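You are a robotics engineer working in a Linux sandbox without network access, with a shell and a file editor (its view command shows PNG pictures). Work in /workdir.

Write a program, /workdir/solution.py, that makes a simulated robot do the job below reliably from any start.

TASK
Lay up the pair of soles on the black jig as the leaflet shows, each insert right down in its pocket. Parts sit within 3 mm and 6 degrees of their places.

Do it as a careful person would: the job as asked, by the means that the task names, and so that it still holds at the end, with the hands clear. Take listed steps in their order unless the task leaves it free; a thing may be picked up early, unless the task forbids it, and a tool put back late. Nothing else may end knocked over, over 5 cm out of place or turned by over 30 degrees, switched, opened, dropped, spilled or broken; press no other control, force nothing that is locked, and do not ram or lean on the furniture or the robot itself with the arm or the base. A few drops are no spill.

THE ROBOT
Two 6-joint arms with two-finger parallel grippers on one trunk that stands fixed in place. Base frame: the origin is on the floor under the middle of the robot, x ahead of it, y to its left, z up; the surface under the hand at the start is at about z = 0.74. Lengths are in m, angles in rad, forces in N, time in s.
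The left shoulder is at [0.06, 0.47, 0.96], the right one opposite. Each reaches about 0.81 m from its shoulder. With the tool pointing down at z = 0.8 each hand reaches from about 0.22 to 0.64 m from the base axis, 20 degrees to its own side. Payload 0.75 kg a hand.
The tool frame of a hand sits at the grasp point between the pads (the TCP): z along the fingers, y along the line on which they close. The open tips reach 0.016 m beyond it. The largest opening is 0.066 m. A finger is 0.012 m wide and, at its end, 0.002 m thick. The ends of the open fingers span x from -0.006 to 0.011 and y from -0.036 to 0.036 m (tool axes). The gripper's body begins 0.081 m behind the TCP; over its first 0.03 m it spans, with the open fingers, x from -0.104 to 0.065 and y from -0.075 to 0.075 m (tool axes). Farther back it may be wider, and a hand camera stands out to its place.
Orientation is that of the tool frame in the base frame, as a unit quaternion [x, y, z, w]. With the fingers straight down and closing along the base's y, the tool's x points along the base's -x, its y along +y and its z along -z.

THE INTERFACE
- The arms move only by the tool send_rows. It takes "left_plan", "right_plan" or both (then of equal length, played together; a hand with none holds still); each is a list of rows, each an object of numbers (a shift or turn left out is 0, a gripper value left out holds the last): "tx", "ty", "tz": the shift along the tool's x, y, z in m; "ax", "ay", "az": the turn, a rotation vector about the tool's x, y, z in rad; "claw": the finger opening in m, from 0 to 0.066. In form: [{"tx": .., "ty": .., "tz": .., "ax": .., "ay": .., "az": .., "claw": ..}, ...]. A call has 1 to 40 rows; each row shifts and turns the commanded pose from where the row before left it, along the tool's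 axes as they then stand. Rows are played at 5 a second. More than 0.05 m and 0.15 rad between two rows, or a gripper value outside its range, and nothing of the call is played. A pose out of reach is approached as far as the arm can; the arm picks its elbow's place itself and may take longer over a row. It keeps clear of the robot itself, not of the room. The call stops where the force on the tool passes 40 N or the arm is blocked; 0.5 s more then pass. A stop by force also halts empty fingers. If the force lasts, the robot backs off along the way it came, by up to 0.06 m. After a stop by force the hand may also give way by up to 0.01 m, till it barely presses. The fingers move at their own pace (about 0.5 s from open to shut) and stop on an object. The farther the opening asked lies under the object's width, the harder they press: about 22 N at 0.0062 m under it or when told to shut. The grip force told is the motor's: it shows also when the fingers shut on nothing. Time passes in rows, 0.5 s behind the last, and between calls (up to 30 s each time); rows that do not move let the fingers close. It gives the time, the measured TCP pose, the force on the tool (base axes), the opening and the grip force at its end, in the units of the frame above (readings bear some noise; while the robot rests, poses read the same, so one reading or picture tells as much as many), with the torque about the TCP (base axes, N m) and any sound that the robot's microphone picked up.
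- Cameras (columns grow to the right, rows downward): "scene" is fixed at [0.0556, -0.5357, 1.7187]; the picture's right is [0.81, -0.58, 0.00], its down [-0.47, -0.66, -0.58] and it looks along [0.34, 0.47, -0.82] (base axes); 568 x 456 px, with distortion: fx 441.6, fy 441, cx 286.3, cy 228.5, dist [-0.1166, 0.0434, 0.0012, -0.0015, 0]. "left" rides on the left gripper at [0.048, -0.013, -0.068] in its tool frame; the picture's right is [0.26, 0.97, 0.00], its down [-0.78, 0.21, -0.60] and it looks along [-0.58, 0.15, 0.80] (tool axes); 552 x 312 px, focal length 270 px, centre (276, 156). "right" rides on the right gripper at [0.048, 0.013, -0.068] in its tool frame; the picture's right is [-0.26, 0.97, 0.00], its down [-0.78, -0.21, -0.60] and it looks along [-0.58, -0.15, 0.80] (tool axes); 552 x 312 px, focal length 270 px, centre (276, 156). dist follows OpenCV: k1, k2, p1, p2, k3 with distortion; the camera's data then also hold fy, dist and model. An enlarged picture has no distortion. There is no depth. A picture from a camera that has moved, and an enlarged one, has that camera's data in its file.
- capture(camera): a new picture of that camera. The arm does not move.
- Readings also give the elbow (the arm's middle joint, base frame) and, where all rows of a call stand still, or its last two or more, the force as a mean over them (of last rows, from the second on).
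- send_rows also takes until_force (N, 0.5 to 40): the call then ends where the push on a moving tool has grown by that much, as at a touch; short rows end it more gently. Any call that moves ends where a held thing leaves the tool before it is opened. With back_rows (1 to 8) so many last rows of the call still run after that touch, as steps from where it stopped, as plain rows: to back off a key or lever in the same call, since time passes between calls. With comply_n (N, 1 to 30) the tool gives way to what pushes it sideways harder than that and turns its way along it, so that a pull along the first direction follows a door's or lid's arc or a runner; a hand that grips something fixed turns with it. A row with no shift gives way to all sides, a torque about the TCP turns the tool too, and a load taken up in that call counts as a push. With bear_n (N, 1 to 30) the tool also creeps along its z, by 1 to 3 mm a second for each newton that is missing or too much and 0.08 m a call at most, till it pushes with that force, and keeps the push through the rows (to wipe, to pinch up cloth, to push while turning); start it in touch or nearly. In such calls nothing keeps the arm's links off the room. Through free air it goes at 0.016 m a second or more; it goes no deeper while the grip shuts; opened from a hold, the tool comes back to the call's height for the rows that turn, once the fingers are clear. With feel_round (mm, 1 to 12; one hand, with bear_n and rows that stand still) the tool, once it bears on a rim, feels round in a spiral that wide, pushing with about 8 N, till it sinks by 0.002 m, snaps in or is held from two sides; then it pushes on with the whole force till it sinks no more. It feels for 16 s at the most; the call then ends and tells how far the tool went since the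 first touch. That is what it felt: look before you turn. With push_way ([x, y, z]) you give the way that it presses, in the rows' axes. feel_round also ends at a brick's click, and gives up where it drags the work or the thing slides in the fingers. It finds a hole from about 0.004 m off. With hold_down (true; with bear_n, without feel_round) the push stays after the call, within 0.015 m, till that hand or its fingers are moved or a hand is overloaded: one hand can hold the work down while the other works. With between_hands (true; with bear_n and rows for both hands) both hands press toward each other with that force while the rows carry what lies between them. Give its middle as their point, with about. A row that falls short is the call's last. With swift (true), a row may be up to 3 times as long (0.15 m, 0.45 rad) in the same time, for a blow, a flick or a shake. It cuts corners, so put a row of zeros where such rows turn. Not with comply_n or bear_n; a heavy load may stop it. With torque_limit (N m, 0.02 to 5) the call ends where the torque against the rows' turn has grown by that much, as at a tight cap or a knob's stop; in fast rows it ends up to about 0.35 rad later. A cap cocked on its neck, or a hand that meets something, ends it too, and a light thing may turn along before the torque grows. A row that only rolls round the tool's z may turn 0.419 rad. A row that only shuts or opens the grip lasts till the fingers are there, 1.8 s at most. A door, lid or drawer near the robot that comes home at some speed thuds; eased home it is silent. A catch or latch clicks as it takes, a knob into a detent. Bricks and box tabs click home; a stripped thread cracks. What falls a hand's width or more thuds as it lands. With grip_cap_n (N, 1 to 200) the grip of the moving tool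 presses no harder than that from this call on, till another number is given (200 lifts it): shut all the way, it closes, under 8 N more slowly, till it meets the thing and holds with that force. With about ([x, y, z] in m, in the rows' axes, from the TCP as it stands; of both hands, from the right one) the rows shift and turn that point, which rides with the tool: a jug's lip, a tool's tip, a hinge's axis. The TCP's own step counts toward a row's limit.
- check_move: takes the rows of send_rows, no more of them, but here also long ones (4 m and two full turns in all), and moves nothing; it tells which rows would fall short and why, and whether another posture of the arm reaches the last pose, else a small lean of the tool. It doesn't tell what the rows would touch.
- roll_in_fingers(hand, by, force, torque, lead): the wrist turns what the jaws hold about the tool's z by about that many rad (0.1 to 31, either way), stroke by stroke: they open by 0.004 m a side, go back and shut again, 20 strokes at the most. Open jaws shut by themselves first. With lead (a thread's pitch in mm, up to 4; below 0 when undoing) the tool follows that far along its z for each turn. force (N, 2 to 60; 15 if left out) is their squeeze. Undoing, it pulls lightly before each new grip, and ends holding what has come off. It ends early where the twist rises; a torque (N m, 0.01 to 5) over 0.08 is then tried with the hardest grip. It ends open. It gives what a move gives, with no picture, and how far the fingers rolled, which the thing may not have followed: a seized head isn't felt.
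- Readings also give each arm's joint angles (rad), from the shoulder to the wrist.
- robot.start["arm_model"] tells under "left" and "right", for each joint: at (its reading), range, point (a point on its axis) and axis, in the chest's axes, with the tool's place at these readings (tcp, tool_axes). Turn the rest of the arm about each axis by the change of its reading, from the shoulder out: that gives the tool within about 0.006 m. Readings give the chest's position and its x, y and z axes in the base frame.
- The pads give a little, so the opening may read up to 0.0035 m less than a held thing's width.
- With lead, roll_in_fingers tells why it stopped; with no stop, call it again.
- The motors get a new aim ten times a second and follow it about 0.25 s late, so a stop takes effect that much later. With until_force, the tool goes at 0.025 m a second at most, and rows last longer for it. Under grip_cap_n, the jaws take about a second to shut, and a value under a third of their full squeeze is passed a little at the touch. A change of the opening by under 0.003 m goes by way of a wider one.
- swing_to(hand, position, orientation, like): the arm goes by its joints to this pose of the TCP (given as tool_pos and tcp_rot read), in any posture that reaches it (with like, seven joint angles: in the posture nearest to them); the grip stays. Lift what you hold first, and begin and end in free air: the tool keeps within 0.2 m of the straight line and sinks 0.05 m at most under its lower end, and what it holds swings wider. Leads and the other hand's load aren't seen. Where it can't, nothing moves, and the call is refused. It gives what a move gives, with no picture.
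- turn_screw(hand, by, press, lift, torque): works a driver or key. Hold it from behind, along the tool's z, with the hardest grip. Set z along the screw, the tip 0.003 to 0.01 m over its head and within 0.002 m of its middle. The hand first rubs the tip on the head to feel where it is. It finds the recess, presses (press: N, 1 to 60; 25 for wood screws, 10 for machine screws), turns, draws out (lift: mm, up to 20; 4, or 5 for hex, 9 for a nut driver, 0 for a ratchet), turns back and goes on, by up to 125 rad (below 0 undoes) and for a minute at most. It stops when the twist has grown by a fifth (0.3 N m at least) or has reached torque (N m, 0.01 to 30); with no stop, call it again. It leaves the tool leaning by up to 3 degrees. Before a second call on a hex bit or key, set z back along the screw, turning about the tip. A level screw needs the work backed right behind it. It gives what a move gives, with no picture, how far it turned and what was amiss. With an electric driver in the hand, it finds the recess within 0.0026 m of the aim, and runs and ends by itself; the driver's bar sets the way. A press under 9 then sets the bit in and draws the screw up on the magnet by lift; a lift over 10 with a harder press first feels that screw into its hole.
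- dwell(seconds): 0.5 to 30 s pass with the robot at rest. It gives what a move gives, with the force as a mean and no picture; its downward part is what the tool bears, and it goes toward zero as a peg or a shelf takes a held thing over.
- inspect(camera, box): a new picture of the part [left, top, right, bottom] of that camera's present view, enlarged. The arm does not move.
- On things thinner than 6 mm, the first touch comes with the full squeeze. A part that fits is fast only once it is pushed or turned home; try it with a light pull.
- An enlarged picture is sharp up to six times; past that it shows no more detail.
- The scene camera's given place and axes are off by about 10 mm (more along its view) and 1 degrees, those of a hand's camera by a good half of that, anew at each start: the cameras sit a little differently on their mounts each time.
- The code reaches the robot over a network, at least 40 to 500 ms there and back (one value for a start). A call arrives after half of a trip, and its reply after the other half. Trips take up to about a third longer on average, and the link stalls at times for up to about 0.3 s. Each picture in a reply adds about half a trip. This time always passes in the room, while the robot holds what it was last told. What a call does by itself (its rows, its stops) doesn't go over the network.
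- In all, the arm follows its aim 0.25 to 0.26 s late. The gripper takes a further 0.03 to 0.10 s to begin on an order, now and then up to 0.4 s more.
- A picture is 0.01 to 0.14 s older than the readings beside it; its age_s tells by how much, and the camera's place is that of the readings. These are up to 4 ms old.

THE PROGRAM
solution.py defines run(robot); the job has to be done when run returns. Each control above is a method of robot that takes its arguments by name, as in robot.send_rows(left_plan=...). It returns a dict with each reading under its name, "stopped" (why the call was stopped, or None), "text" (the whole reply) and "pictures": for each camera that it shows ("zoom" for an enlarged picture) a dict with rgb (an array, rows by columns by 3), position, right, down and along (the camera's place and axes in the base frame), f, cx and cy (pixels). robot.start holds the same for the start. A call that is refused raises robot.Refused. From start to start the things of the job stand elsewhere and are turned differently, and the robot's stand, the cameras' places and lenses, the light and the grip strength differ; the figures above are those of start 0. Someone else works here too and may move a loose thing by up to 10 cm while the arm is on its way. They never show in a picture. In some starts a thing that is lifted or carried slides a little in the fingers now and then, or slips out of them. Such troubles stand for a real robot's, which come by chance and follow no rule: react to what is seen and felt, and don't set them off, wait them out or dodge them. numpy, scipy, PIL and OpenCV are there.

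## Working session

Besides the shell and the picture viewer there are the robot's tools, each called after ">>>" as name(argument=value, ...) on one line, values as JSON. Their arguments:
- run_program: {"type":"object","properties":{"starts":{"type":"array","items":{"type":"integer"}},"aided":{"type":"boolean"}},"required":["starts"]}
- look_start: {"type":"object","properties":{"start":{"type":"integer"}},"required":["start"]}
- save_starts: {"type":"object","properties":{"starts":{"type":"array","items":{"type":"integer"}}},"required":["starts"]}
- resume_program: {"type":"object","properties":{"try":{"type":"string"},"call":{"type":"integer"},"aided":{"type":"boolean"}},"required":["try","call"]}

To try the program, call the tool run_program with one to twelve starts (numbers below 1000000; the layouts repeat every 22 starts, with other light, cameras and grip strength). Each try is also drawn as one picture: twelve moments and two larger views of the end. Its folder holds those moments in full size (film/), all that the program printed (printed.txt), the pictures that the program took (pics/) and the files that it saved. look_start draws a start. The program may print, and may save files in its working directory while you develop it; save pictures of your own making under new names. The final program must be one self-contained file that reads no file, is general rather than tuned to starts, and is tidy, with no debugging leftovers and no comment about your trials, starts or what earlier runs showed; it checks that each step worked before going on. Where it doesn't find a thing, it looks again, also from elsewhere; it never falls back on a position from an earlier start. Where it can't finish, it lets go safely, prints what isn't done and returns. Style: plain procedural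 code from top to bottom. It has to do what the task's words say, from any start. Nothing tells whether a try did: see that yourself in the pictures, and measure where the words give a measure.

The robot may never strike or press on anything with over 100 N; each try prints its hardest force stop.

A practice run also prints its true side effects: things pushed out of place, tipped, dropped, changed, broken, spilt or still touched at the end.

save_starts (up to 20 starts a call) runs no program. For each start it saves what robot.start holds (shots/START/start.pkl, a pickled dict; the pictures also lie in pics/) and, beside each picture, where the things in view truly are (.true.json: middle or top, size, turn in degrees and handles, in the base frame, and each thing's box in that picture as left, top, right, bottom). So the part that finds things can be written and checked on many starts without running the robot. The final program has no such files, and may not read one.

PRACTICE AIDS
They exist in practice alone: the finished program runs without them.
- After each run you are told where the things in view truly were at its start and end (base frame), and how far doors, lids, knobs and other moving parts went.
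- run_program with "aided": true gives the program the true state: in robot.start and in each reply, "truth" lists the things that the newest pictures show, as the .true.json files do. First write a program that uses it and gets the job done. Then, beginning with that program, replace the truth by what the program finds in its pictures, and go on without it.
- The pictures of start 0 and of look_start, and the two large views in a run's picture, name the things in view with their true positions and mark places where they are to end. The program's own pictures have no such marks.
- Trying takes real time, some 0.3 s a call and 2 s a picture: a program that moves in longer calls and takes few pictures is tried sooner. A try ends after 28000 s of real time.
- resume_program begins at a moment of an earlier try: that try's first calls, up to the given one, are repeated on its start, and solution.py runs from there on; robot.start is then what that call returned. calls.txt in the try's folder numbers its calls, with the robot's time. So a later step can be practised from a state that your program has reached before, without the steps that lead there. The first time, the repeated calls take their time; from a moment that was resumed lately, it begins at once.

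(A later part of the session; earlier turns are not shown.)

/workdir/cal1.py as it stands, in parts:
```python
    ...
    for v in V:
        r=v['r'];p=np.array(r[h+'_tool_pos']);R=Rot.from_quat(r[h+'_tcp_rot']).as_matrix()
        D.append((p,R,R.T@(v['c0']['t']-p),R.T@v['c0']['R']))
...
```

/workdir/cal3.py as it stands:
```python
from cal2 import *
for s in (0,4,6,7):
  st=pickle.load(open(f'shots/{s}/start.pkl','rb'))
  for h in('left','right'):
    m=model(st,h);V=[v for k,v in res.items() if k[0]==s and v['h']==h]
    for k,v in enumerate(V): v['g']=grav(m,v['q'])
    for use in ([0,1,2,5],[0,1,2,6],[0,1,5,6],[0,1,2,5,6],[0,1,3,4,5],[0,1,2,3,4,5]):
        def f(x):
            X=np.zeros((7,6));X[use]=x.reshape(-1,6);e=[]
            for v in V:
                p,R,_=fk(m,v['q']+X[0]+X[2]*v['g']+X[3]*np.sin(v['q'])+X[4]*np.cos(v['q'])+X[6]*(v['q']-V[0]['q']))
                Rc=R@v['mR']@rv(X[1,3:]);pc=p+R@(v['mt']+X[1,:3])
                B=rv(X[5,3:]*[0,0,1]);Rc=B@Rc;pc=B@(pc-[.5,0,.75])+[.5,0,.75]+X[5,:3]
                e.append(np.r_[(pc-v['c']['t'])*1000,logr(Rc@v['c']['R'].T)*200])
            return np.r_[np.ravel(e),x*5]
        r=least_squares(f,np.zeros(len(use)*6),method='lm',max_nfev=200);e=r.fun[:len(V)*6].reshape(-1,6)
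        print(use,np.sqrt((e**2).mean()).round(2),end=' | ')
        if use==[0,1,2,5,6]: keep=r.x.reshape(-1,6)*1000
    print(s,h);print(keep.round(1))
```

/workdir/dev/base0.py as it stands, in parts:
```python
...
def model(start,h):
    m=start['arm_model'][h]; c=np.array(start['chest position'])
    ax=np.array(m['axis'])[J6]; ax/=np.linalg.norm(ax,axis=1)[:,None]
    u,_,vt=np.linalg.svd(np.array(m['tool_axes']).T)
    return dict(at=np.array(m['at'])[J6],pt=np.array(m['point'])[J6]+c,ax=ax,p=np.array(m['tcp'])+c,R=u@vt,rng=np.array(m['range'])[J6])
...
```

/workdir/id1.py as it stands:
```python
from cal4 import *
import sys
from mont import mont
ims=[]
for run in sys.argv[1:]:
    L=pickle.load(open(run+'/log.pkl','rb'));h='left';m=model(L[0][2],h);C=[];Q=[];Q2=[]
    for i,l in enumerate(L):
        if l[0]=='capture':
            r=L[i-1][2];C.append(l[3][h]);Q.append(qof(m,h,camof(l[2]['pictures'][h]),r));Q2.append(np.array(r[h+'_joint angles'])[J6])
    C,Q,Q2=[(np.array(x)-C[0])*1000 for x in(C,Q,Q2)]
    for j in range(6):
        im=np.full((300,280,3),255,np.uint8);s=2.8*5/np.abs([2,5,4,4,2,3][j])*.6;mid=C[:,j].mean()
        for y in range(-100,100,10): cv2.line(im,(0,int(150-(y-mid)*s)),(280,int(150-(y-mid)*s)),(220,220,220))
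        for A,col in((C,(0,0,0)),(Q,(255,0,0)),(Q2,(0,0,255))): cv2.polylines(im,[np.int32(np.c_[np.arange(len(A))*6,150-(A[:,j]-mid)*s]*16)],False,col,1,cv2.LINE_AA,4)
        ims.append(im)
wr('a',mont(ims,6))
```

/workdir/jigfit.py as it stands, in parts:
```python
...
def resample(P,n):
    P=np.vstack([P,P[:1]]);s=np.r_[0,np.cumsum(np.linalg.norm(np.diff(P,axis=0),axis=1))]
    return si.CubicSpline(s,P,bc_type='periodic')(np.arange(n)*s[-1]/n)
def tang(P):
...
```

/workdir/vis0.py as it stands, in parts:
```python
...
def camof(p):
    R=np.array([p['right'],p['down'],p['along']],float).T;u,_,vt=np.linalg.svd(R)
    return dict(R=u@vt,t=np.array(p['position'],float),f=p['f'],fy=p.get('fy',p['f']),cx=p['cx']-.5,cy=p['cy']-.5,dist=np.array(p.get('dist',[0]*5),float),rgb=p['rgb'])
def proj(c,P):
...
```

View /workdir/tmp/a.png

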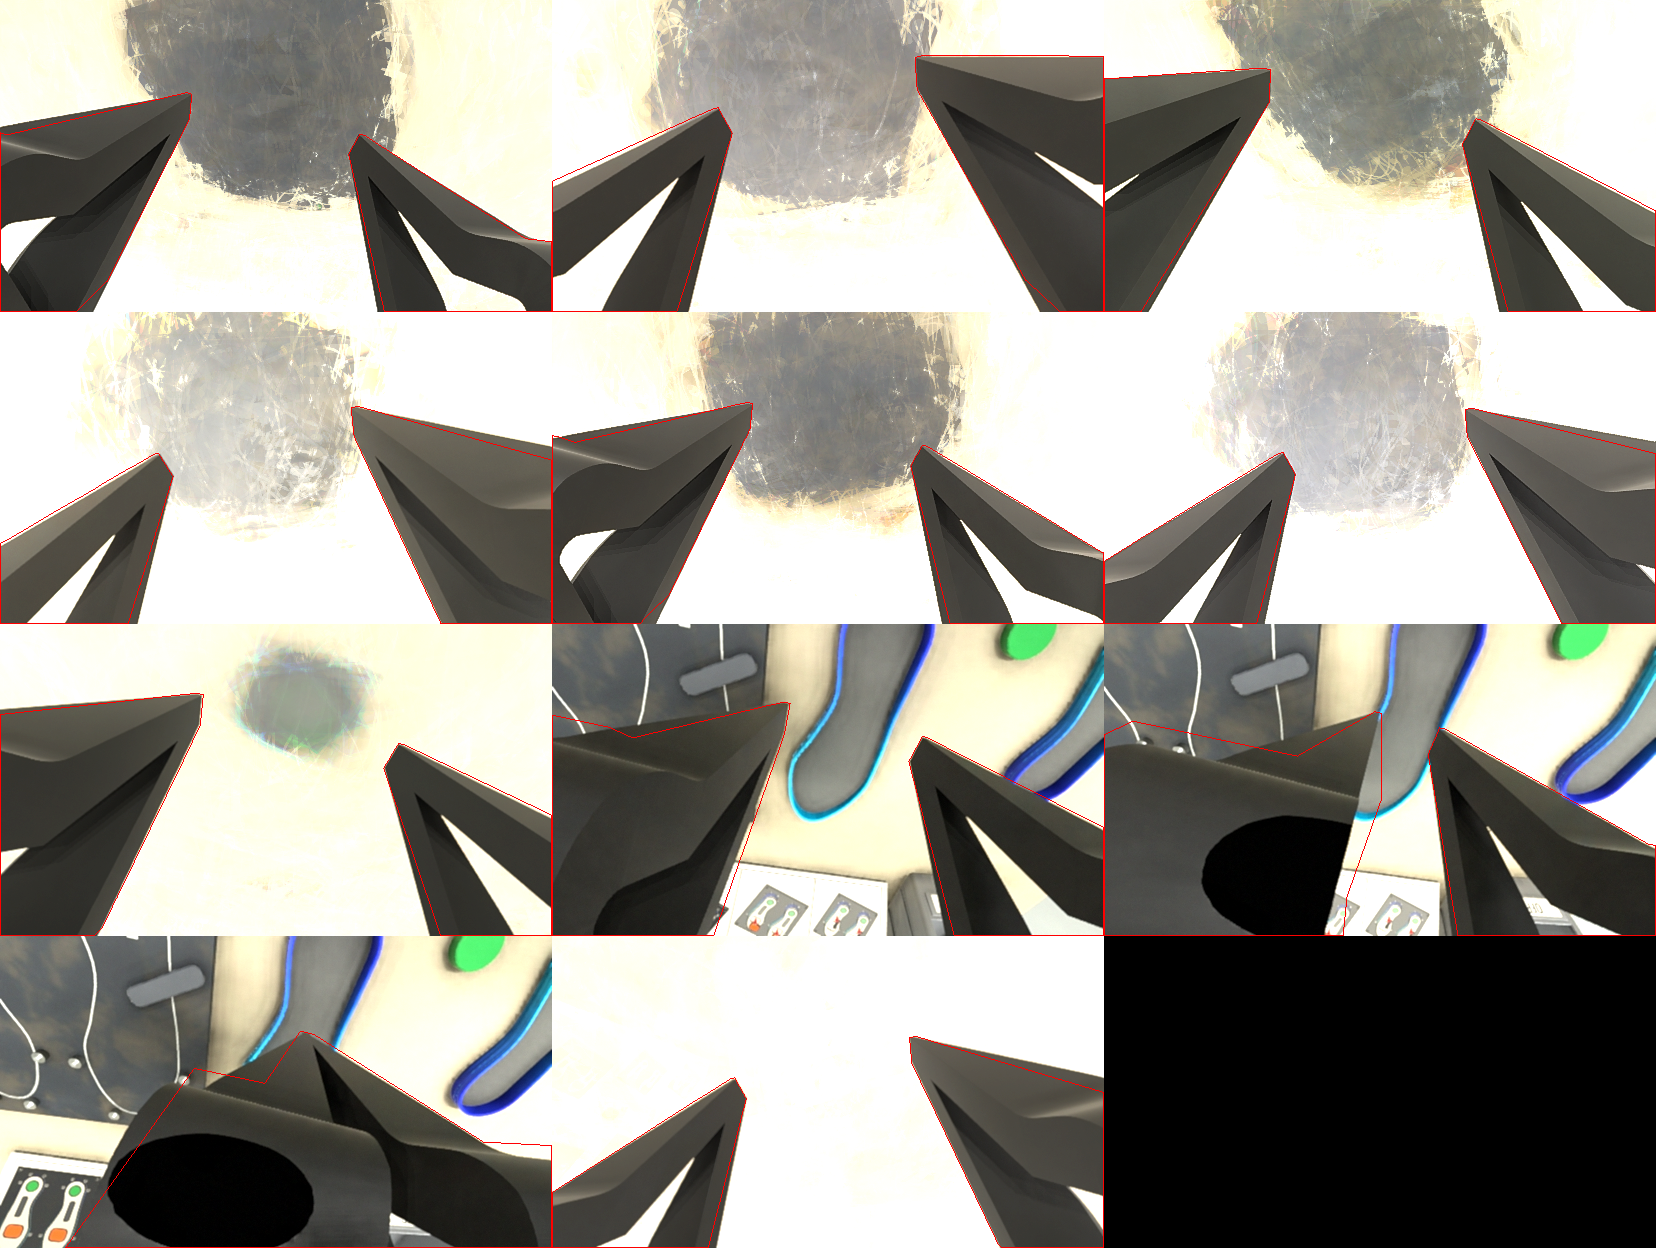

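```bash
mkdir -p /workdir/src /workdir/old && cd /workdir && mv cal1.py cal3.py jig1.py jig2.py shape1.py shape2.py shape3.py shape4.py id1.py old/ 
cat > src/a_shapes.py <<'E'
"""Lay up a pair of soles on the jig: outsoles, midsoles, cushions, shanks, pads.

The hand cameras find the jig and the parts by their edges. The jig's printed outlines
calibrate the arms. Poses are 4 x 4 matrices; lengths are in m, angles in rad.
"""
import itertools

import cv2
import numpy as np
from scipy import interpolate, ndimage, optimize
from scipy.spatial.transform import Rotation

MM = 0.001
TABLE = 0.74
HANDS = ("left", "right")


# ---------------------------------------------------------------- poses

def pose(position=(0, 0, 0), turn=(0, 0, 0)):
    matrix = np.eye(4)
    matrix[:3, :3] = Rotation.from_rotvec(turn).as_matrix()
    matrix[:3, 3] = position
    return matrix


def spin(axis, angle):
    """Poses that turn about the x, y or z axis (0, 1, 2), for one angle or many."""
    matrix = np.tile(np.eye(4), np.shape(angle) + (1, 1))
    i, j = (axis + 1) % 3, (axis + 2) % 3
    matrix[..., i, i] = matrix[..., j, j] = np.cos(angle)
    matrix[..., j, i] = np.sin(angle)
    matrix[..., i, j] = -np.sin(angle)
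    return matrix


def inverse(matrix):
    return np.linalg.inv(matrix)


def apply(matrix, points):
    return points @ np.swapaxes(matrix[..., :3, :3], -1, -2) + matrix[..., None, :3, 3]


def between(first, second):
    """Shift and turn that lead from one pose to another, in the axes of the first."""
    step = inverse(first) @ second
    turn = Rotation.from_matrix(step[..., :3, :3]).as_rotvec()
    return np.concatenate([step[..., :3, 3], turn], axis=-1)


def raised(matrix, height):
    return pose((0, 0, height)) @ matrix


def yaw_of(matrix):
    return np.arctan2(matrix[1, 0], matrix[0, 0])


def flat(matrix, height):
    """The same place and heading, lying level at this height."""
    return pose((*matrix[:2, 3], height), (0, 0, yaw_of(matrix)))


def wrapped(angle):
    return (angle + np.pi) % (2 * np.pi) - np.pi


def length(vectors):
    return np.linalg.norm(vectors, axis=-1)


# ---------------------------------------------------------------- the shapes of the things
# Each thing has its origin in the middle of its underside. Soles point along x.

RIGHT_MIDSOLE = MM * np.array([
    (-110.8, -1.8), (-108.9, -12.2), (-103.4, -21.2), (-94.9, -27.6), (-84.8, -30.6),
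    (-74.2, -31.1), (-63.5, -31.3), (-52.9, -31.6), (-42.3, -31.9), (-31.7, -32.3),
    (-21.1, -33.0), (-10.5, -34.2), (0.0, -35.4), (10.6, -36.5), (21.2, -37.1), (31.8, -37.7),
    (42.5, -38.0), (53.1, -37.5), (63.4, -35.2), (73.4, -31.5), (83.0, -26.9), (91.9, -21.2),
    (100.0, -14.2), (106.4, -5.8), (109.9, 4.2), (107.4, 14.4), (100.1, 22.1), (91.0, 27.5),
    (81.1, 31.3), (70.8, 34.0), (60.3, 35.7), (49.7, 36.4), (39.2, 35.7), (29.1, 32.2),
    (19.3, 28.2), (9.2, 24.9), (-1.0, 21.8), (-11.2, 18.9), (-21.6, 17.0), (-32.3, 16.8),
    (-42.8, 18.4), (-53.0, 21.1), (-63.3, 23.9), (-73.7, 26.0), (-84.3, 26.3), (-94.6, 23.7),
    (-103.1, 17.5), (-108.8, 8.6)])
RIM_PROFILE = MM * np.array([
    (-115, -70, -50, -30, -10, 20, 50, 80, 100, 115),
    (16.6, 16.3, 15.5, 13.7, 12.3, 11.1, 10.6, 10.9, 12.3, 15.2)])
RIGHT_PINS = MM * np.array([
    (111, -12), (111, 21), (53.5, -47.5), (53.5, 45),
    (-88, -40.5), (-88, 34.5), (-115.5, -22.5), (-115.5, 17)])
JIG_SIZE = MM * np.array((268, 248, 12))
NEST_SPACING, PIN_HEIGHT, OUTSOLE_FLOOR = 120 * MM, 10 * MM, 3.3 * MM
FEET = {"right": 1, "left": -1}
# Length, width, corner radius and height of each insert; its pocket's middle and floor.
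INSERTS = {"cushion": MM * np.array((34, 34, 17, 12)),
           "shank": MM * np.array((60, 16, 6.3, 6)),
           "pad": MM * np.array((36, 46, 12.3, 9))}
POCKETS = {"cushion": MM * np.array((-80.2, -2.4, 11)),
           "shank": MM * np.array((-18.5, -8.1, 13.5)),
           "pad": MM * np.array((50.1, -0.9, 7.5))}
# Weights on red, green and blue that come out higher on a thing than next to it.
BRIGHT, DARK = (0.3, 0.2, 0.5), (-0.4, -0.4, -0.2)
BLUE, GREEN, ORANGE = (-0.5, 0, 0.5), (-0.5, 0.7, -0.2), (0.5, 0, -0.5)


def normals(outline):
    along = np.roll(outline, -1, axis=0) - np.roll(outline, 1, axis=0)
    return along[:, ::-1] * (1, -1) / length(along)[:, None]


def sole_outline(foot, margin):
    """The outline of a midsole, counterclockwise and grown by a margin."""
    points = np.vstack([RIGHT_MIDSOLE, RIGHT_MIDSOLE[:1]]) * (1, FEET[foot])
    curve = interpolate.CubicSpline(np.linspace(0, 1, len(points)), points, bc_type="periodic")
    outline = curve(np.arange(120) / 120)[::FEET[foot]]
    return outline + margin * normals(outline)


def rounded_outline(long, wide, radius, margin=0, count=48):
    angle = np.linspace(0, 2 * np.pi, 400) + 1e-6
    way = np.c_[np.cos(angle), np.sin(angle)]
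    points = np.sign(way) * (long / 2 - radius, wide / 2 - radius) + (radius + margin) * way
    run = np.r_[0, np.cumsum(length(np.diff(points, axis=0)))]
    return interpolate.interp1d(run, points, axis=0)(np.arange(count) * run[-1] / count)


def midsole_top(x):
    return 17.6 * MM - 0.0481 * x


def rim_top(x):
    return np.interp(x, *RIM_PROFILE)


def ring(outline, top, colour, bottom=None, hole=False, line=False):
    """Edge points. With a bottom it is a wall's silhouette, with line a printed line."""
    ones = np.ones(len(outline))
    return {"top": np.c_[outline, top * ones],
            "bottom": np.c_[outline, (top if bottom is None else bottom) * ones],
            "out": np.c_[normals(outline), 0 * ones] * (-1 if hole else 1),
            "colour": np.outer(ones, colour), "line": line * ones > 0}


def shape(outline, height, rings, turns=1):
    """A thing that looks the same in so many headings."""
    edges = {key: np.concatenate([each[key] for each in rings]) for key in rings[0]}
    return dict(edges, outline=outline, height=height * np.ones(len(outline)), turns=turns)


def outsole_shape(foot):
    outer, inner = sole_outline(foot, 3.6 * MM), sole_outline(foot, 0.45 * MM)
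    top = rim_top(outer[:, 0])
    return shape(outer, top + 1.5 * MM, [ring(outer, top + 0.4 * MM, BLUE),
                                         ring(inner, top - 0.4 * MM, BLUE, hole=True)])


def midsole_shape(foot, pockets=tuple(POCKETS)):
    outline = sole_outline(foot, 0)
    top = midsole_top(outline[:, 0])
    rings = [ring(outline, top - 0.8 * MM, BRIGHT)]
    for kind in pockets:
        rim = rounded_outline(*INSERTS[kind][:3], margin=0.47 * MM, count=40)
        rim = rim + POCKETS[kind][:2] * (1, FEET[foot])
        rings.append(ring(rim, midsole_top(rim[:, 0]), BRIGHT, hole=True))
    return shape(outline, top, rings)


def insert_shape(kind, colour, turns):
    *size, height = INSERTS[kind]
    outline, bevel = rounded_outline(*size), 0.8 * MM
    rings = [ring(outline, height - bevel, colour, bottom=bevel)]
    if kind == "shank":
        rings.append(ring(rounded_outline(*size, margin=-bevel), height, BRIGHT))
    return shape(outline, height, rings, turns)


def jig_shape():
    board = rounded_outline(*JIG_SIZE[:2], 4 * MM, count=80)
    rings = [ring(sole_outline(foot, 2.4 * MM) - (0, side * NEST_SPACING / 2), JIG_SIZE[2],
                  BRIGHT, line=True) for foot, side in FEET.items()]
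    return shape(board, JIG_SIZE[2], rings + [ring(board, JIG_SIZE[2] - MM, DARK, bottom=0)])


SHAPES = {"jig": jig_shape(),
          "left outsole": outsole_shape("left"), "right outsole": outsole_shape("right"),
          "left midsole": midsole_shape("left"), "right midsole": midsole_shape("right"),
          "cushion": insert_shape("cushion", GREEN, 24),
          "shank": insert_shape("shank", DARK, 2),
          "pad": insert_shape("pad", ORANGE, 2)}


E
cat > src/b_arm.py <<'E'
# ---------------------------------------------------------------- the arms
# Joints: waist, shoulder, elbow, forearm roll, wrist pitch, wrist roll; all are zero with
# the arm stretched out ahead. "joints" are the angles as the robot reads them.

UPPER_ARM, FOREARM, WRIST = 0.3059, 0.3, 0.1997
LOWEST = np.array((-2.2, -2.6, 0.42, -2.4, 0.22, -3.02))
HIGHEST = np.array((2.2, -0.18, 2.6, 2.4, 2.12, 3.02))
WRIST_TO_TOOL = pose((WRIST, 0, 0)) @ spin(1, np.pi / 2)
OPEN = 0.066
# An arm's errors: joint offsets, sag under gravity, camera shift and turn, shoulder shift.
OFFSET, SAG, MOUNT, STAND = slice(0, 6), slice(6, 12), slice(12, 18), slice(18, 21)
ERROR_SPREAD = np.repeat((0.04, 0.002, 0.006, 0.008, 0.012), (6, 6, 3, 3, 3))

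arms = {}
world = {}


def links(hand, joints):
    """The frames of the six joints and of the tool."""
    frame, frames = pose(arms[hand]["shoulder"]), []
    for i, (axis, reach) in enumerate(zip((2, 1, 1, 0, 1, 0), (0, 0, UPPER_ARM, 0, FOREARM, 0))):
        frame = frame @ pose((reach, 0, 0)) @ spin(axis, joints[..., i])
        frames.append(frame)
    return frames + [frame @ WRIST_TO_TOOL]


def joint_angles(hand, tool):
    """Inverse kinematics. Out of reach, the elbow comes out straight."""
    wrist = tool[..., :3, 3] - WRIST * tool[..., :3, 2] - arms[hand]["shoulder"]
    waist = np.arctan2(wrist[..., 1], wrist[..., 0])
    cosine = (length(wrist) ** 2 - UPPER_ARM ** 2 - FOREARM ** 2) / (2 * UPPER_ARM * FOREARM)
    elbow = np.arccos(np.clip(cosine, -1, 1))
    shoulder = -np.arctan2(wrist[..., 2], length(wrist[..., :2])) - np.arctan2(
        FOREARM * np.sin(elbow), UPPER_ARM + FOREARM * np.cos(elbow))
    rest = spin(1, -shoulder - elbow) @ spin(2, -waist) @ tool @ inverse(WRIST_TO_TOOL)
    return np.stack([waist, shoulder, elbow, np.arctan2(rest[..., 1, 0], -rest[..., 2, 0]),
                     np.arccos(np.clip(rest[..., 0, 0], -1, 1)),
                     np.arctan2(rest[..., 0, 1], rest[..., 0, 2])], axis=-1)


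def joint_errors(hand, joints, errors):
    """How far the joints truly stand from their readings."""
    frames = links(hand, joints)
    weights = ((1, 8, (0.21, 0, 0, 1)), (3, 7, (0.19, 0, 0, 1)), (6, 9, (-0.015, 0, -0.1, 1)))
    torque = np.zeros(np.shape(joints))
    for i, axis in enumerate((2, 1, 1, 0, 1, 0)):
        for link, weight, middle in weights:
            if link >= i:
                lever = (frames[link] @ middle - frames[i][..., 3])[..., :3]
                torque[..., i] += np.sum(
                    frames[i][..., :3, axis] * np.cross(lever, (0, 0, -weight)), axis=-1)
    return errors[OFFSET] + errors[SAG] * torque


def tool_pose(hand, joints=None, errors=None):
    """Where the tool truly is."""
    joints = arms[hand]["joints"] if joints is None else joints
    errors = arms[hand]["errors"] if errors is None else errors
    return pose(errors[STAND]) @ links(hand, joints + joint_errors(hand, joints, errors))[-1]


def camera_pose(hand, joints, errors=None):
    errors = arms[hand]["errors"] if errors is None else errors
    return tool_pose(hand, joints, errors) @ camera_mount(hand, errors)


def camera_mount(hand, errors):
    return arms[hand]["mount"] @ pose(errors[MOUNT][:3], errors[MOUNT][3:])


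def joints_for(hand, tool, exact=True):
    """The readings at which the tool truly has this pose."""
    errors = arms[hand]["errors"]
    true = joint_angles(hand, pose(-errors[STAND]) @ tool)
    joints = true - errors[OFFSET]
    for _ in range(2 * exact):
        joints = true - joint_errors(hand, joints, errors)
    joints[..., 2] = np.where(true[..., 2] > 0.3, joints[..., 2], 0)
    return wrapped(joints)


def allowed(joints, margin=0):
    return np.all((joints > LOWEST + margin) & (joints < HIGHEST - margin), axis=-1)


def pointing(heading, lean, camera_ahead):
    """Fingers that point down and lean toward a heading, closing across it."""
    return spin(2, heading) @ spin(1, np.pi - lean) @ spin(2, np.pi * camera_ahead)


def frame_of(axes, position):
    matrix = pose(position)
    matrix[:3, :3] = Rotation.from_matrix(np.transpose(axes)).as_matrix()
    return matrix


def given_camera(shot):
    return frame_of([shot["right"], shot["down"], shot["along"]], shot["position"])


def set_up_arms(robot):
    world["robot"] = robot
    chest = np.round(robot.start["chest position"], 3)
    for hand in HANDS:
        model = robot.start["arm_model"][hand]
        tool = frame_of(model["tool_axes"], chest + model["tcp"])
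        arms[hand] = {"shoulder": chest + model["point"][1], "errors": np.zeros(21),
                      "mount": inverse(tool) @ given_camera(robot.start["pictures"][hand]),
                      "width": robot.start[hand + "_width"], "load": None}
        arms[hand]["joints"] = arms[hand]["aim"] = joint_angles(hand, tool)


def send(hand, rows, **options):
    """Play rows and note where the hand has got to. Tells whether they all ran."""
    arm = arms[hand]
    reply = world["robot"].send_rows(**{hand + "_plan": rows}, **options)
    tool = pose(reply[hand + "_tool_pos"], Rotation.from_quat(reply[hand + "_tcp_rot"]).as_rotvec())
    arm["joints"], arm["width"] = joint_angles(hand, tool), reply[hand + "_width"]
    ran = not reply["stopped"] and "short" not in reply["text"]
    if not ran:
        arm["aim"] = arm["joints"]
    return ran


def move(hand, legs, rest=4, claw=None, **options):
    """Follow legs of (joint waypoints, share of full speed), then rest for some rows."""
    arm = arms[hand]
    aims = [arm["aim"]]
    for waypoints, pace in legs:
        path = np.concatenate([np.linspace(a, b, 12)
                               for a, b in zip([aims[-1], *waypoints], waypoints)])
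        tools = links(hand, path)[-1]
        steps = between(tools[:-1], tools[1:])
        rows = np.max([length(steps[:, :3]) / 0.044, length(steps[:, 3:]) / 0.135,
                       np.abs(np.diff(path, axis=0)).max(axis=1) / 0.2], axis=0)
        run = np.r_[0, np.cumsum(rows / pace + 1e-9)]
        stops = np.linspace(0, run[-1], int(np.ceil(run[-1])) + 1)[1:]
        aims.extend(interpolate.interp1d(run, path, axis=0)(stops))
    aims.extend([aims[-1]] * rest)
    tools = links(hand, np.array(aims))[-1]
    rows = [dict(zip(("tx", "ty", "tz", "ax", "ay", "az"), step.tolist()))
            for step in between(tools[:-1], tools[1:])]
    if claw is not None:
        rows[0]["claw"] = float(claw)
    arm["aim"] = aims[-1]
    return all(send(hand, rows[i:i + 40], **options) for i in range(0, len(rows), 40))


E
cat > src/c_vision.py <<'E'
# ---------------------------------------------------------------- seeing

# Cross sections of a finger: tool z, least and greatest x, inner and outer y from the pad.
FINGER = MM * np.array([(15.5, -1.5, 9, 0, 2), (-42, -15.5, 25, 3.5, 17),
                        (-50, -17, 31.5, 8, 24), (-66, -20, 31.5, 8, 26)])
# How far a pose may differ from the expected one: shifts and turns in the thing's own axes.
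LYING = np.array((0.02, 0.02, 0.001, 0.005, 0.005, 0.3))
ANYHOW = np.array((0.03, 0.03, 0.03, 0.15, 0.15, 0.3))


def finger_corners(width):
    """Corners by finger and cross section, in the tool frame."""
    return np.array([[[(x, side * (width / 2 + y), z) for x in (x0, x1) for y in (y0, y1)]
                      for z, x0, x1, y0, y1 in FINGER] for side in (-1, 1)])


def photo(hand):
    arm = arms[hand]
    shot = world["robot"].capture(camera=hand)["pictures"][hand]
    arm["joints"] = joint_angles(hand, given_camera(shot) @ inverse(arm["mount"]))
    return {"hand": hand, "joints": arm["joints"], "width": arm["width"], "rgb": shot["rgb"],
            "focus": shot["f"], "middle": np.array((shot["cx"], shot["cy"])) - 0.5}


def camera_of(picture):
    return camera_pose(picture["hand"], picture["joints"])


def project(picture, points):
    """Pixels of points that are given in the camera's frame."""
    depth = np.maximum(points[..., 2:], 1e-3)
    return points[..., :2] / depth * picture["focus"] + picture["middle"]


def sample(image, pixels):
    pixels = np.clip(pixels, -9, 9999).astype(np.float32)
    return cv2.remap(image.astype(np.float32), pixels, None, cv2.INTER_LINEAR)


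def clear_view(picture, covers=()):
    """Mask of what neither the fingers nor these things (shape, pose) hide."""
    hand = picture["hand"]
    hidden = np.zeros(picture["rgb"].shape[:2], np.uint8)
    to_camera = inverse(camera_mount(hand, arms[hand]["errors"]))
    for finger in apply(to_camera, finger_corners(picture["width"])):
        for first, second in zip(finger, finger[1:]):
            corners = np.vstack([first, second])
            points = np.linspace(corners[:, None], corners[None], 12).reshape(-1, 3)
            points = points[points[:, 2] > 4 * MM]
            if len(points):
                cv2.fillConvexPoly(hidden, cv2.convexHull(np.int32(project(picture, points))), 1)
    for thing, place in covers:
        for share in (0, 0.5, 1):
            points = np.c_[thing["outline"], share * thing["height"]]
            pixels = project(picture, apply(inverse(camera_of(picture)) @ place, points))
            cv2.fillPoly(hidden, [np.int32(pixels)], 1)
    hidden[[0, -1]] = hidden[:, [0, -1]] = 1
    return 1 - cv2.dilate(hidden, cv2.getStructuringElement(cv2.MORPH_ELLIPSE, (9, 9)))


def match_edges(thing, in_camera, picture, mask, reach):
    """Look for each edge point within some pixels across the edge.

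    Returns the points, their pixels as found, the ways across, and which of them are in
    view and which were found."""
    top, bottom = (project(picture, apply(in_camera, thing[key])) for key in ("top", "bottom"))
    ahead = thing["top"] + 1e-4 * np.cross((0, 0, 1), thing["out"])
    across = (project(picture, apply(in_camera, ahead)) - top)[:, ::-1] * (-1, 1)
    across /= length(across)[:, None] + 1e-12
    lower = np.sum((bottom - top) * across, axis=1, keepdims=True) > 0
    points, pixels = np.where(lower, thing["bottom"], thing["top"]), np.where(lower, bottom, top)

    offsets = np.arange(-reach - 4, reach + 4.1, 0.5)
    strip = pixels[:, None] + offsets[:, None] * across[:, None]
    profile = np.einsum("ijk,ik->ij", sample(picture["rgb"], strip), thing["colour"])
    step = -2 * ndimage.gaussian_filter1d(profile, 1.5, order=1)
    crest = -8 * ndimage.gaussian_filter1d(profile, 2.5, order=2)
    free = sample(mask, strip)[:, 7:-7] > 0.5
    strength, offsets = np.where(thing["line"][:, None], crest, step)[:, 7:-7], offsets[7:-7]
    before, here, after = strength[:, :-2], strength[:, 1:-1], strength[:, 2:]
    peaks = (here >= before) & (here > after) & free[:, 1:-1] & (here > 2.5)
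    liking = peaks * here * (1 - 0.6 * (offsets[1:-1] / reach) ** 2)
    best = np.arange(len(points)), liking.argmax(axis=1)
    bend = np.minimum(before[best] - 2 * here[best] + after[best], -1e-6)
    shift = offsets[1:-1][best[1]] + 0.25 * np.clip((before[best] - after[best]) / bend, -1, 1)
    in_view = free[:, len(offsets) // 2] & (apply(in_camera, points)[:, 2] > 0.02)
    return points, pixels + shift[:, None] * across, across, in_view, in_view & peaks[best]


def track(thing, expected, spread, pictures, reaches=(10, 6, 4, 2.5, 2), covers=(), start=None):
    """Fit a thing's pose to its edges in pictures.

    Returns the pose, the share of its edges in view that fit, how much of the thing was
    in view (1 for all of it in one picture), and the matches of the last picture."""
    place = expected if start is None else start
    views = [(each, inverse(camera_of(each)), clear_view(each, covers)) for each in pictures]
    for reach in reaches:
        found = [match_edges(thing, to_camera @ place, picture, mask, reach)
                 for picture, to_camera, mask in views]
        for _ in range(3):
            slopes, misses = [np.diag(1 / spread)], [between(expected, place) / spread]
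            fitting = 0
            for (picture, to_camera, _), (points, pixels, across, _, good) in zip(views, found):
                points, pixels, across = points[good], pixels[good], across[good]
                seen = apply(to_camera @ place, points)
                miss = np.sum((project(picture, seen) - pixels) * across, axis=1)
                way = np.c_[across, -np.sum(across * seen[:, :2], axis=1) / seen[:, 2]]
                way = way * picture["focus"] / seen[:, 2:] @ (to_camera @ place)[:3, :3]
                weight = 1 / np.hypot(1, 4 * miss / reach)
                slopes.append(np.c_[way, np.cross(points, way)] * weight[:, None])
                misses.append(miss * weight)
                close = np.abs(miss) < 1.2
                fitting += close.sum()
            step = -np.linalg.lstsq(np.vstack(slopes), np.concatenate(misses), rcond=None)[0]
            place = place @ pose(step[:3], step[3:])
    in_view = sum(each[3].sum() for each in found)
    return {"pose": place, "fit": fitting / max(in_view, 1), "seen": in_view / len(thing["top"]),
            "matches": (points[close], pixels[close], across[close])}


def top_view(picture, box, height, cell, covers=()):
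    """The picture laid on a level plane (rows along x), and where it shows that plane."""
    x, y = np.meshgrid(np.arange(box[0], box[1], cell), np.arange(box[2], box[3], cell),
                       indexing="ij")
    points = apply(inverse(camera_of(picture)), np.dstack([x, y, np.full_like(x, height)]))
    pixels = project(picture, points)
    steep = length(points) < 1.9 * (camera_of(picture)[2, 3] - height)
    return sample(picture["rgb"], pixels), steep & (sample(clear_view(picture, covers), pixels) > 0.9)


def candidates(thing, pictures, box, base, cell, count, covers=()):
    """The likeliest level poses of a thing in a box (x from, x to, y from, y to)."""
    colours, which = np.unique(np.c_[thing["colour"], thing["line"]], axis=0, return_inverse=True)
    which, angles = which.ravel(), np.arange(16) * np.pi / 8
    margin = int(length(thing["top"][:, :2]).max() / cell) + 2
    wide = np.add(box, margin * cell * np.array((-1, 1, -1, 1)))
    votes, voters = 0, 0
    for picture in pictures:
        image, valid = top_view(picture, wide, base + thing["top"][:, 2].mean(), cell / 2, covers)
        image, valid = cv2.pyrDown(image), cv2.erode(np.uint8(valid), np.ones((5, 5)))[::2, ::2]
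        layers = []
        for *colour, line in colours:
            value = image @ np.float32(colour)
            down, right = np.gradient(value)
            crest = cv2.morphologyEx(value, cv2.MORPH_TOPHAT, np.ones((3, 3)))
            for angle in angles:
                step = -down * np.cos(angle) - right * np.sin(angle)
                sharp = np.maximum(step, 0) ** 3 / (down ** 2 + right ** 2 + 1e-3)
                vote = cv2.dilate(np.float32(crest if line else sharp), np.ones((2, 2)))
                layers.append(vote / (vote + 6) * valid)
        votes, voters = votes + np.array(layers), voters + np.float32(valid)
    votes = np.where(voters > 0, votes / np.maximum(voters, 1), np.float32(0.2))

    rows, columns = np.subtract(voters.shape, 2 * margin)
    best, best_yaw = np.zeros((rows, columns), np.float32), np.zeros((rows, columns))
    picked = np.arange(0, len(which), max(1, len(which) // 48))
    for yaw in np.arange(0, 2 * np.pi / thing["turns"], max(2 / margin, 0.07)):
        points = np.int32(np.round(apply(spin(2, yaw), thing["top"][picked]) / cell)) + margin
        out = apply(spin(2, yaw), thing["out"][picked])
        layer = 16 * which[picked] + np.int32(
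            np.round(np.arctan2(out[:, 1], out[:, 0]) * 8 / np.pi)) % 16
        score = sum(votes[k, i:i + rows, j:j + columns] for k, (i, j, _) in zip(layer, points))
        best, best_yaw = np.maximum(best, score), np.where(score > best, yaw, best_yaw)
    peaks = np.argwhere(best == ndimage.maximum_filter(best, 7))
    peaks = peaks[np.argsort(-best[tuple(peaks.T)])[:count]]
    return [(best[i, j] / len(picked),
             pose((box[0] + i * cell, box[2] + j * cell, base), (0, 0, best_yaw[i, j])))
            for i, j in peaks]


E
cat > src/d_calib.py <<'E'
# ---------------------------------------------------------------- calibrating on the jig

BENCH = (0.2, 0.8, -0.7, 0.64)


def fit_calibration(sightings):
    """Fit both arms' errors and the jig's pose to the jig's edges as they were seen."""
    def unpack(values):
        jig = pose((*values[42:44], TABLE), (0, 0, values[44]))
        return dict(zip(HANDS, values[:42].reshape(2, 21))), jig

    def misses(values):
        errors, jig = unpack(values)
        result = [values[:42] / np.tile(ERROR_SPREAD, 2)]
        for hand in HANDS:
            mine = [each for each in sightings if each[0]["hand"] == hand]
            joints = np.reshape([picture["joints"] for picture, _ in mine], (-1, 6))
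            views = inverse(camera_pose(hand, joints, errors[hand])) @ jig
            for view, (picture, (points, pixels, across)) in zip(views, mine):
                miss = np.sum((project(picture, apply(view, points)) - pixels) * across, axis=1)
                result.append(miss * np.sqrt(40 / len(miss)))
        return np.concatenate(result)

    start = np.r_[arms["left"]["errors"], arms["right"]["errors"],
                  world["jig"][:2, 3], yaw_of(world["jig"])]
    fit = optimize.least_squares(misses, start, method="lm", x_scale=0.01, ftol=1e-4)
    errors, world["jig"] = unpack(fit.x)
    for hand in HANDS:
        arms[hand]["errors"] = errors[hand]
    return np.sqrt(np.sum(fit.fun[42:] ** 2) / (40 * len(sightings)))


def sight_jig(picture, search):
    """The jig's edges in one picture, or None."""
    jig = SHAPES["jig"]
    guesses = [world["jig"]] if "jig" in world else []
    if search:
        guesses += [guess for _, guess in candidates(jig, [picture], BENCH, TABLE, 0.004, 2)]
    fits = [track(jig, guess @ spin(2, turn * np.pi), ANYHOW, [picture], (20, 14, 10, 6, 4, 2))
            for guess in guesses for turn in range(1 + search)]
    best = max(fits, key=lambda fit: fit["fit"] * (fit["seen"] > 0.3))
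    return best if best["fit"] > 0.7 and best["seen"] > 0.3 else None


def viewpoint(hand, target, distance, turn):
    """The tool poses from which the upper half of the picture shows a target."""
    sight = distance * np.array([(0, -0.2, 0.98)])
    tool = np.array(turn)
    tool[..., :3, 3] = target - apply(turn @ arms[hand]["mount"], sight)[..., 0, :]
    return tool


def jig_viewpoints(hand, count):
    """Postures that look at the jig and differ from one another as much as possible."""
    turns = np.array([pointing(heading, lean, ahead) for heading in np.arange(12) * np.pi / 6
                      for lean in (0.1, 0.35, 0.6) for ahead in (0, 1)])
    tools = np.concatenate([viewpoint(hand, apply(world["jig"], np.array([(x, y, 0)]))[0], far, turns)
                            for x in (-0.03, 0.03) for y in (-0.03, 0.03) for far in (0.17, 0.27)])
    joints = joints_for(hand, tools)
    downward = (tools @ arms[hand]["mount"])[:, 2, 2] < -0.72
    joints = joints[allowed(joints, 0.12) & downward & (tools[:, 2, 3] > TABLE + 0.085)]
    chosen = [arms[hand]["joints"]]
    for _ in range(count):
        apart = length((joints[:, None] - chosen) * (4, 3, 2, 2, 2, 0.7)).min(axis=1)
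        chosen.append(joints[apart.argmax()])
    return sorted(chosen[1:], key=lambda each: each[5] * np.sign(-chosen[0][5]))


def park(hand):
    spot = arms[hand]["shoulder"] * (1, 0.8, 1) + (0.28, 0, 0.03)
    return travel(hand, pose(spot) @ pointing(0, 0.2, 1), claw=OPEN)


def survey(hand, shift=0.0):
    """Pictures of this hand's half of the bench from above."""
    side, pictures = np.sign(arms[hand]["shoulder"][1]), []
    for x, y in ((0.33, 0.36), (0.48, 0.35), (0.63, 0.3), (0.52, 0.06), (0.35, 0.06)):
        target = (x + shift, side * (y - shift) - 0.03, TABLE)
        if travel(hand, viewpoint(hand, target, 0.33, pointing(side * 0.15, 0.4, 1)), claw=OPEN):
            pictures.append(photo(hand))
    return pictures


E
cat > src/dev_log.py <<'E'
import pickle as _pickle, time as _time
np.set_printoptions(precision=4, suppress=True, linewidth=200)
LOG = []
TRUTH = {}
_notes = open("notes.txt", "w")
def note(*a):
    print(round(world.get("time", 0), 1), *a, file=_notes, flush=True)
class Spy:
    def __init__(self, robot):
        self.robot, self.start, self.Refused, self.n = robot, robot.start, robot.Refused, 0
    def __getattr__(self, name):
        def call(**kw):
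            r = getattr(self.robot, name)(**kw)
            self.n += 1
            if "time_s" in r: world["time"] = r["time_s"]; world["reply"] = r
            if "truth" in r: world["truth"] = r["truth"]
            if r.get("stopped") or "short" in r["text"]: note("CALL", self.n, name, r["stopped"], r["text"][:200].replace("\n", " "))
            return r
        return call
_photo = photo
def photo(hand):
    p = _photo(hand)
    LOG.append(dict(p, n=world["robot"].n, tag=world.get("tag"), truth=world.get("truth"), load=arms[hand]["load"] and dict(arms[hand]["load"])))
    return p
def dump(name="log.pkl"):
    _pickle.dump((LOG, arms, {k: v for k, v in world.items() if k != "robot"}), open(name, "wb"))


E
cat > src/x1.py <<'E'
def travel(hand, tool, claw=None):
    q = joints_for(hand, tool)
    if not allowed(q): note("not allowed", hand, q); return False
    low = min(tool[2, 3], tool_pose(hand)[2, 3])
    path = np.linspace(arms[hand]["aim"], q, 12)
    tools = tool_pose(hand, path)
    tools[1:-1, 2, 3] = np.maximum(tools[1:-1, 2, 3], TABLE + 0.11)
    p2 = joints_for(hand, tools)
    return move(hand, [(np.where(allowed(p2)[:, None], p2, path), 1)], claw=claw)


def run(robot):
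    set_up_arms(Spy(robot))
    try:
        for hand in HANDS: park(hand)
        sightings = []
        for hand in HANDS:
            world["tag"] = "survey"
            pictures = survey(hand)
            world["tag"] = "jig"
            for picture in pictures[::-1]:
                t = _time.process_time()
                fit = sight_jig(picture, not any(p["hand"] == hand for p, _ in sightings))
                if fit:
                    world.setdefault("jig", flat(fit["pose"], TABLE))
                    sightings.append((picture, fit["matches"]))
                    note(hand, "survey", fit["fit"], fit["seen"], fit_calibration(sightings), _time.process_time() - t)
                else: note(hand, "no jig")
            for joints in jig_viewpoints(hand, 9):
                travel(hand, tool_pose(hand, joints))
                picture = photo(hand)
                fit = sight_jig(picture, False) or sight_jig(picture, True)
                if fit:
                    sightings.append((picture, fit["matches"]))
                    note(hand, joints, fit["fit"], fit["seen"], between(world["jig"], fit["pose"]) * 1000, fit_calibration(sightings))
                else: note(hand, joints, "no jig")
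            park(hand)
        note(world["jig"], [arms[h]["errors"] * 1000 for h in HANDS])
    finally:
        dump()
E
cat > off.py <<'E'
import pickle,glob,sys,os
import numpy as np
np.set_printoptions(precision=4, suppress=True, linewidth=200)
for _f in sorted(glob.glob('/workdir/src/[a-h]_*.py')):
    if 'dev' not in _f: exec(compile(open(_f).read(),_f,'exec'))
from mont import mont
def note(*a): print(*a)
def wr(n,im): cv2.imwrite('/workdir/tmp/'+n+'.png',np.clip(im,0,255).astype(np.uint8)[...,::-1] if im.ndim==3 else im)
def load(run,name='log.pkl'):
    L,a,w=pickle.load(open(f'/workdir/runs/{run}/{name}','rb'));arms.clear();arms.update(a);world.clear();world.update(w);return L
def draw(p,things=(),s=1,text=None):
    im=cv2.resize(p['rgb'],None,fx=s,fy=s,interpolation=cv2.INTER_CUBIC)
    for (th,T),col in zip(things,itertools.cycle([(255,0,0),(255,0,255),(255,255,0),(0,255,255)])):
        ic=inverse(camera_of(p))@T;pts,_,_,v,g=match_edges(th,ic,p,clear_view(p),2)
        for u in (project(p,apply(ic,pts))[v]+.5)*s-.5: cv2.circle(im,tuple(np.round(u*16).astype(int)),14,col,-1,cv2.LINE_AA,4)
    cv2.putText(im,text or f"{p.get('n')} {p.get('tag')}",(3,18),0,.6,(255,0,0),2)
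    return im
E
cat > t.py <<'E'
from off import *
class R: pass
for s in (0,4,10):
    r=R();r.start=pickle.load(open(f'shots/{s}/start.pkl','rb'));set_up_arms(r)
    for h in HANDS:
        a=arms[h];print(a['joints'],np.array(r.start['arm_model'][h]['at']),between(np.eye(4),a['mount']),links(h,a['joints'])[-1][:3,3],r.start[h+'_tool_pos'])
        a['errors']=np.random.randn(21)*ERROR_SPREAD;print(joints_for(h,tool_pose(h))-a['joints']);a['errors']*=0
        side=np.sign(a['shoulder'][1])
        if s==0:
          for x, y in ((0.33, 0.36), (0.48, 0.35), (0.63, 0.3), (0.52, 0.06), (0.35, 0.06)):
            T=viewpoint(h,(x,side*y-.03,TABLE),.33,pointing(side*.15,.4,1));q=joints_for(h,T);print(T[:3,3],q,allowed(q))
          world['jig']=pose((.53,-.05,TABLE));print(np.array(jig_viewpoints(h,9)))
          print('park',joints_for(h,pose(a["shoulder"] * (1, 0.8, 1) + (0.28, 0, 0.03))@pointing(0,.2,1)))
E
python t.py
```

```text
[-0.8906 -1.1668  1.278   0.0008  1.4769 -0.8875] [ 0.8906  0.2082  0.      1.4734 -0.0002  1.4778  0.8866] [ 0.0483 -0.0117 -0.0678 -0.5439 -0.4179  1.264 ] [0.3211 0.1475 1.0083] [0.321, 0.1473, 1.0083]
[-0.  0. -0.  0. -0. -0.]
[0.3166 0.3525 0.9868] [-0.623  -1.7867  2.0847  0.3282  1.004   2.2288] True
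[0.4666 0.3425 0.9868] [-0.3992 -1.3376  1.6316  0.2533  0.9462  2.478 ] True
[0.6166 0.2925 0.9868] [-0.3755 -0.7884  0.8091  0.2106  1.2069  2.5751] True
[0.5066 0.0525 0.9868] [-0.8596 -0.4282  0.      0.3366  1.6288  2.1899] False
[0.3366 0.0525 0.9868] [-1.1353 -0.9582  1.0905  0.3941  1.3385  1.7839] True
[[-0.8199 -0.5975  0.7518 -0.1724  0.836  -2.8368]
 [-0.7391 -0.7685  1.0616 -0.2635  0.7174 -2.6842]
 [-0.6659 -0.5801  0.7195 -0.2751  0.8845 -2.6451]
 [-0.623  -0.5239  0.6142 -0.5247  1.1565 -2.0582]
 [-0.8333 -0.5682  0.6223 -0.0214  1.419   0.2161]
 [-1.0373 -0.6016  0.7595  0.5632  1.1447  1.9366]
 [-0.9728 -0.597   0.7509  0.3209  0.8903  2.5568]
 [-0.9053 -0.7902  1.0998  0.3239  0.722   2.5749]
 [-0.8178 -0.6393  0.8289  0.227   0.8145  2.7393]]
park [-0.3728 -1.6739  1.9388  0.0805  1.1205  2.7405]
[ 0.902  -1.1128  1.2384 -0.0008  1.4608  0.8973] [ 0.9018  0.2623  0.      1.434  -0.0002  1.4615  0.8962] [ 0.0468  0.0122 -0.0683 -0.4479 -0.5819  1.759 ] [ 0.3266 -0.1329  0.9971] [0.3265, -0.133, 0.9971]
[-0.  0. -0.  0.  0.  0.]
[ 0.3182 -0.4121  0.9869] [ 0.366  -1.8864  2.1563 -0.2364  0.9618 -2.5232] True
[ 0.4682 -0.4021  0.9869] [ 0.2355 -1.3913  1.6966 -0.1879  0.9007 -2.6664] True
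[ 0.6182 -0.3521  0.9869] [ 0.2628 -0.8616  0.9328 -0.1731  1.1359 -2.6846] True
[ 0.5082 -0.1121  0.9869] [ 0.7829 -0.7498  0.7421 -0.3268  1.3441 -2.1724] True
[ 0.3382 -0.1121  0.9869] [ 1.0719 -1.1379  1.3626 -0.3989  1.2291 -1.8067] True
[[ 0.7517 -0.4863  0.7807  0.1236  0.9441  2.7904]
 [ 0.5754 -0.9645  1.3943  0.4432  0.6416  2.3796]
 [ 0.4192 -0.5097  0.586   0.5696  1.2744  1.8809]
 [ 0.878  -0.6626  0.798  -0.0356  1.3418  0.3608]
 [ 0.5994 -0.7711  0.9911  0.0858  1.2952 -0.9925]
 [ 0.9959 -0.7374  1.0049 -0.5854  1.0307 -1.9077]
 [ 0.7236 -0.3851  0.548  -0.0681  1.3333 -2.4044]
 [ 0.7607 -1.0197  1.4836 -0.263   0.5352 -2.7172]
 [ 0.7431 -0.6575  1.1096 -0.1064  0.7794 -2.8592]]
park [ 0.3728 -1.6739  1.9388 -0.0805  1.1205 -2.7405]
[-0.9521 -0.8758  0.9133 -0.0006  1.5496 -0.9478] [0.9519 0.4993 0.     1.1085 0.0012 1.5506 0.9468] [ 0.0485 -0.0118 -0.0678 -0.5433 -0.4188  1.264 ] [0.3455 0.0688 0.984 ] [0.3454, 0.0687, 0.984]
[ 0.  0.  0. -0. -0.  0.]
[ 0.7037 -1.272   1.2449 -0.0005  1.6128  0.7018] [0.7035 0.1032 0.     1.4404 0.     1.6137 0.7009] [ 0.047   0.0123 -0.0682 -0.448  -0.5823  1.759 ] [ 0.3551 -0.2197  1.0608] [0.3553, -0.2198, 1.0607]
[ 0. -0.  0.  0. -0. -0.]
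[-0.9385 -0.9414  0.9587 -0.001   1.5699 -0.9347] [0.9385 0.4339 0.     1.1538 0.0016 1.5708 0.9337] [ 0.0473 -0.014  -0.0677 -0.5448 -0.418   1.2635] [0.3416 0.0853 1.0024] [0.3416, 0.0853, 1.0022]
[-0.  0.  0. -0.  0.  0.]
[ 0.5328 -1.2079  1.3881 -0.0019  1.4048  0.5298] [ 0.5327  0.167   0.      1.5839 -0.0014  1.4057  0.5288] [ 0.048   0.0132 -0.0683 -0.4494 -0.5818  1.7584] [ 0.4055 -0.2667  0.9925] [0.4054, -0.2665, 0.9923]
[ 0. -0.  0.  0. -0.  0.]
```

```bash
cd /workdir && sed -i 's/(0.52, 0.06), (0.35, 0.06)/(0.48, 0.13), (0.35, 0.06)/' src/d_calib.py && cat > mk.sh <<'E'
#!/bin/bash
cd /workdir/src; cat $(ls [a-c]_*.py) dev_log.py $(ls [d-h]_*.py | grep -v dev_) "$@" > ../solution.py; python -m py_compile ../solution.py && wc -l ../solution.py
E
chmod +x mk.sh && ./mk.sh x1.py
```

```text
661 ../solution.py
```

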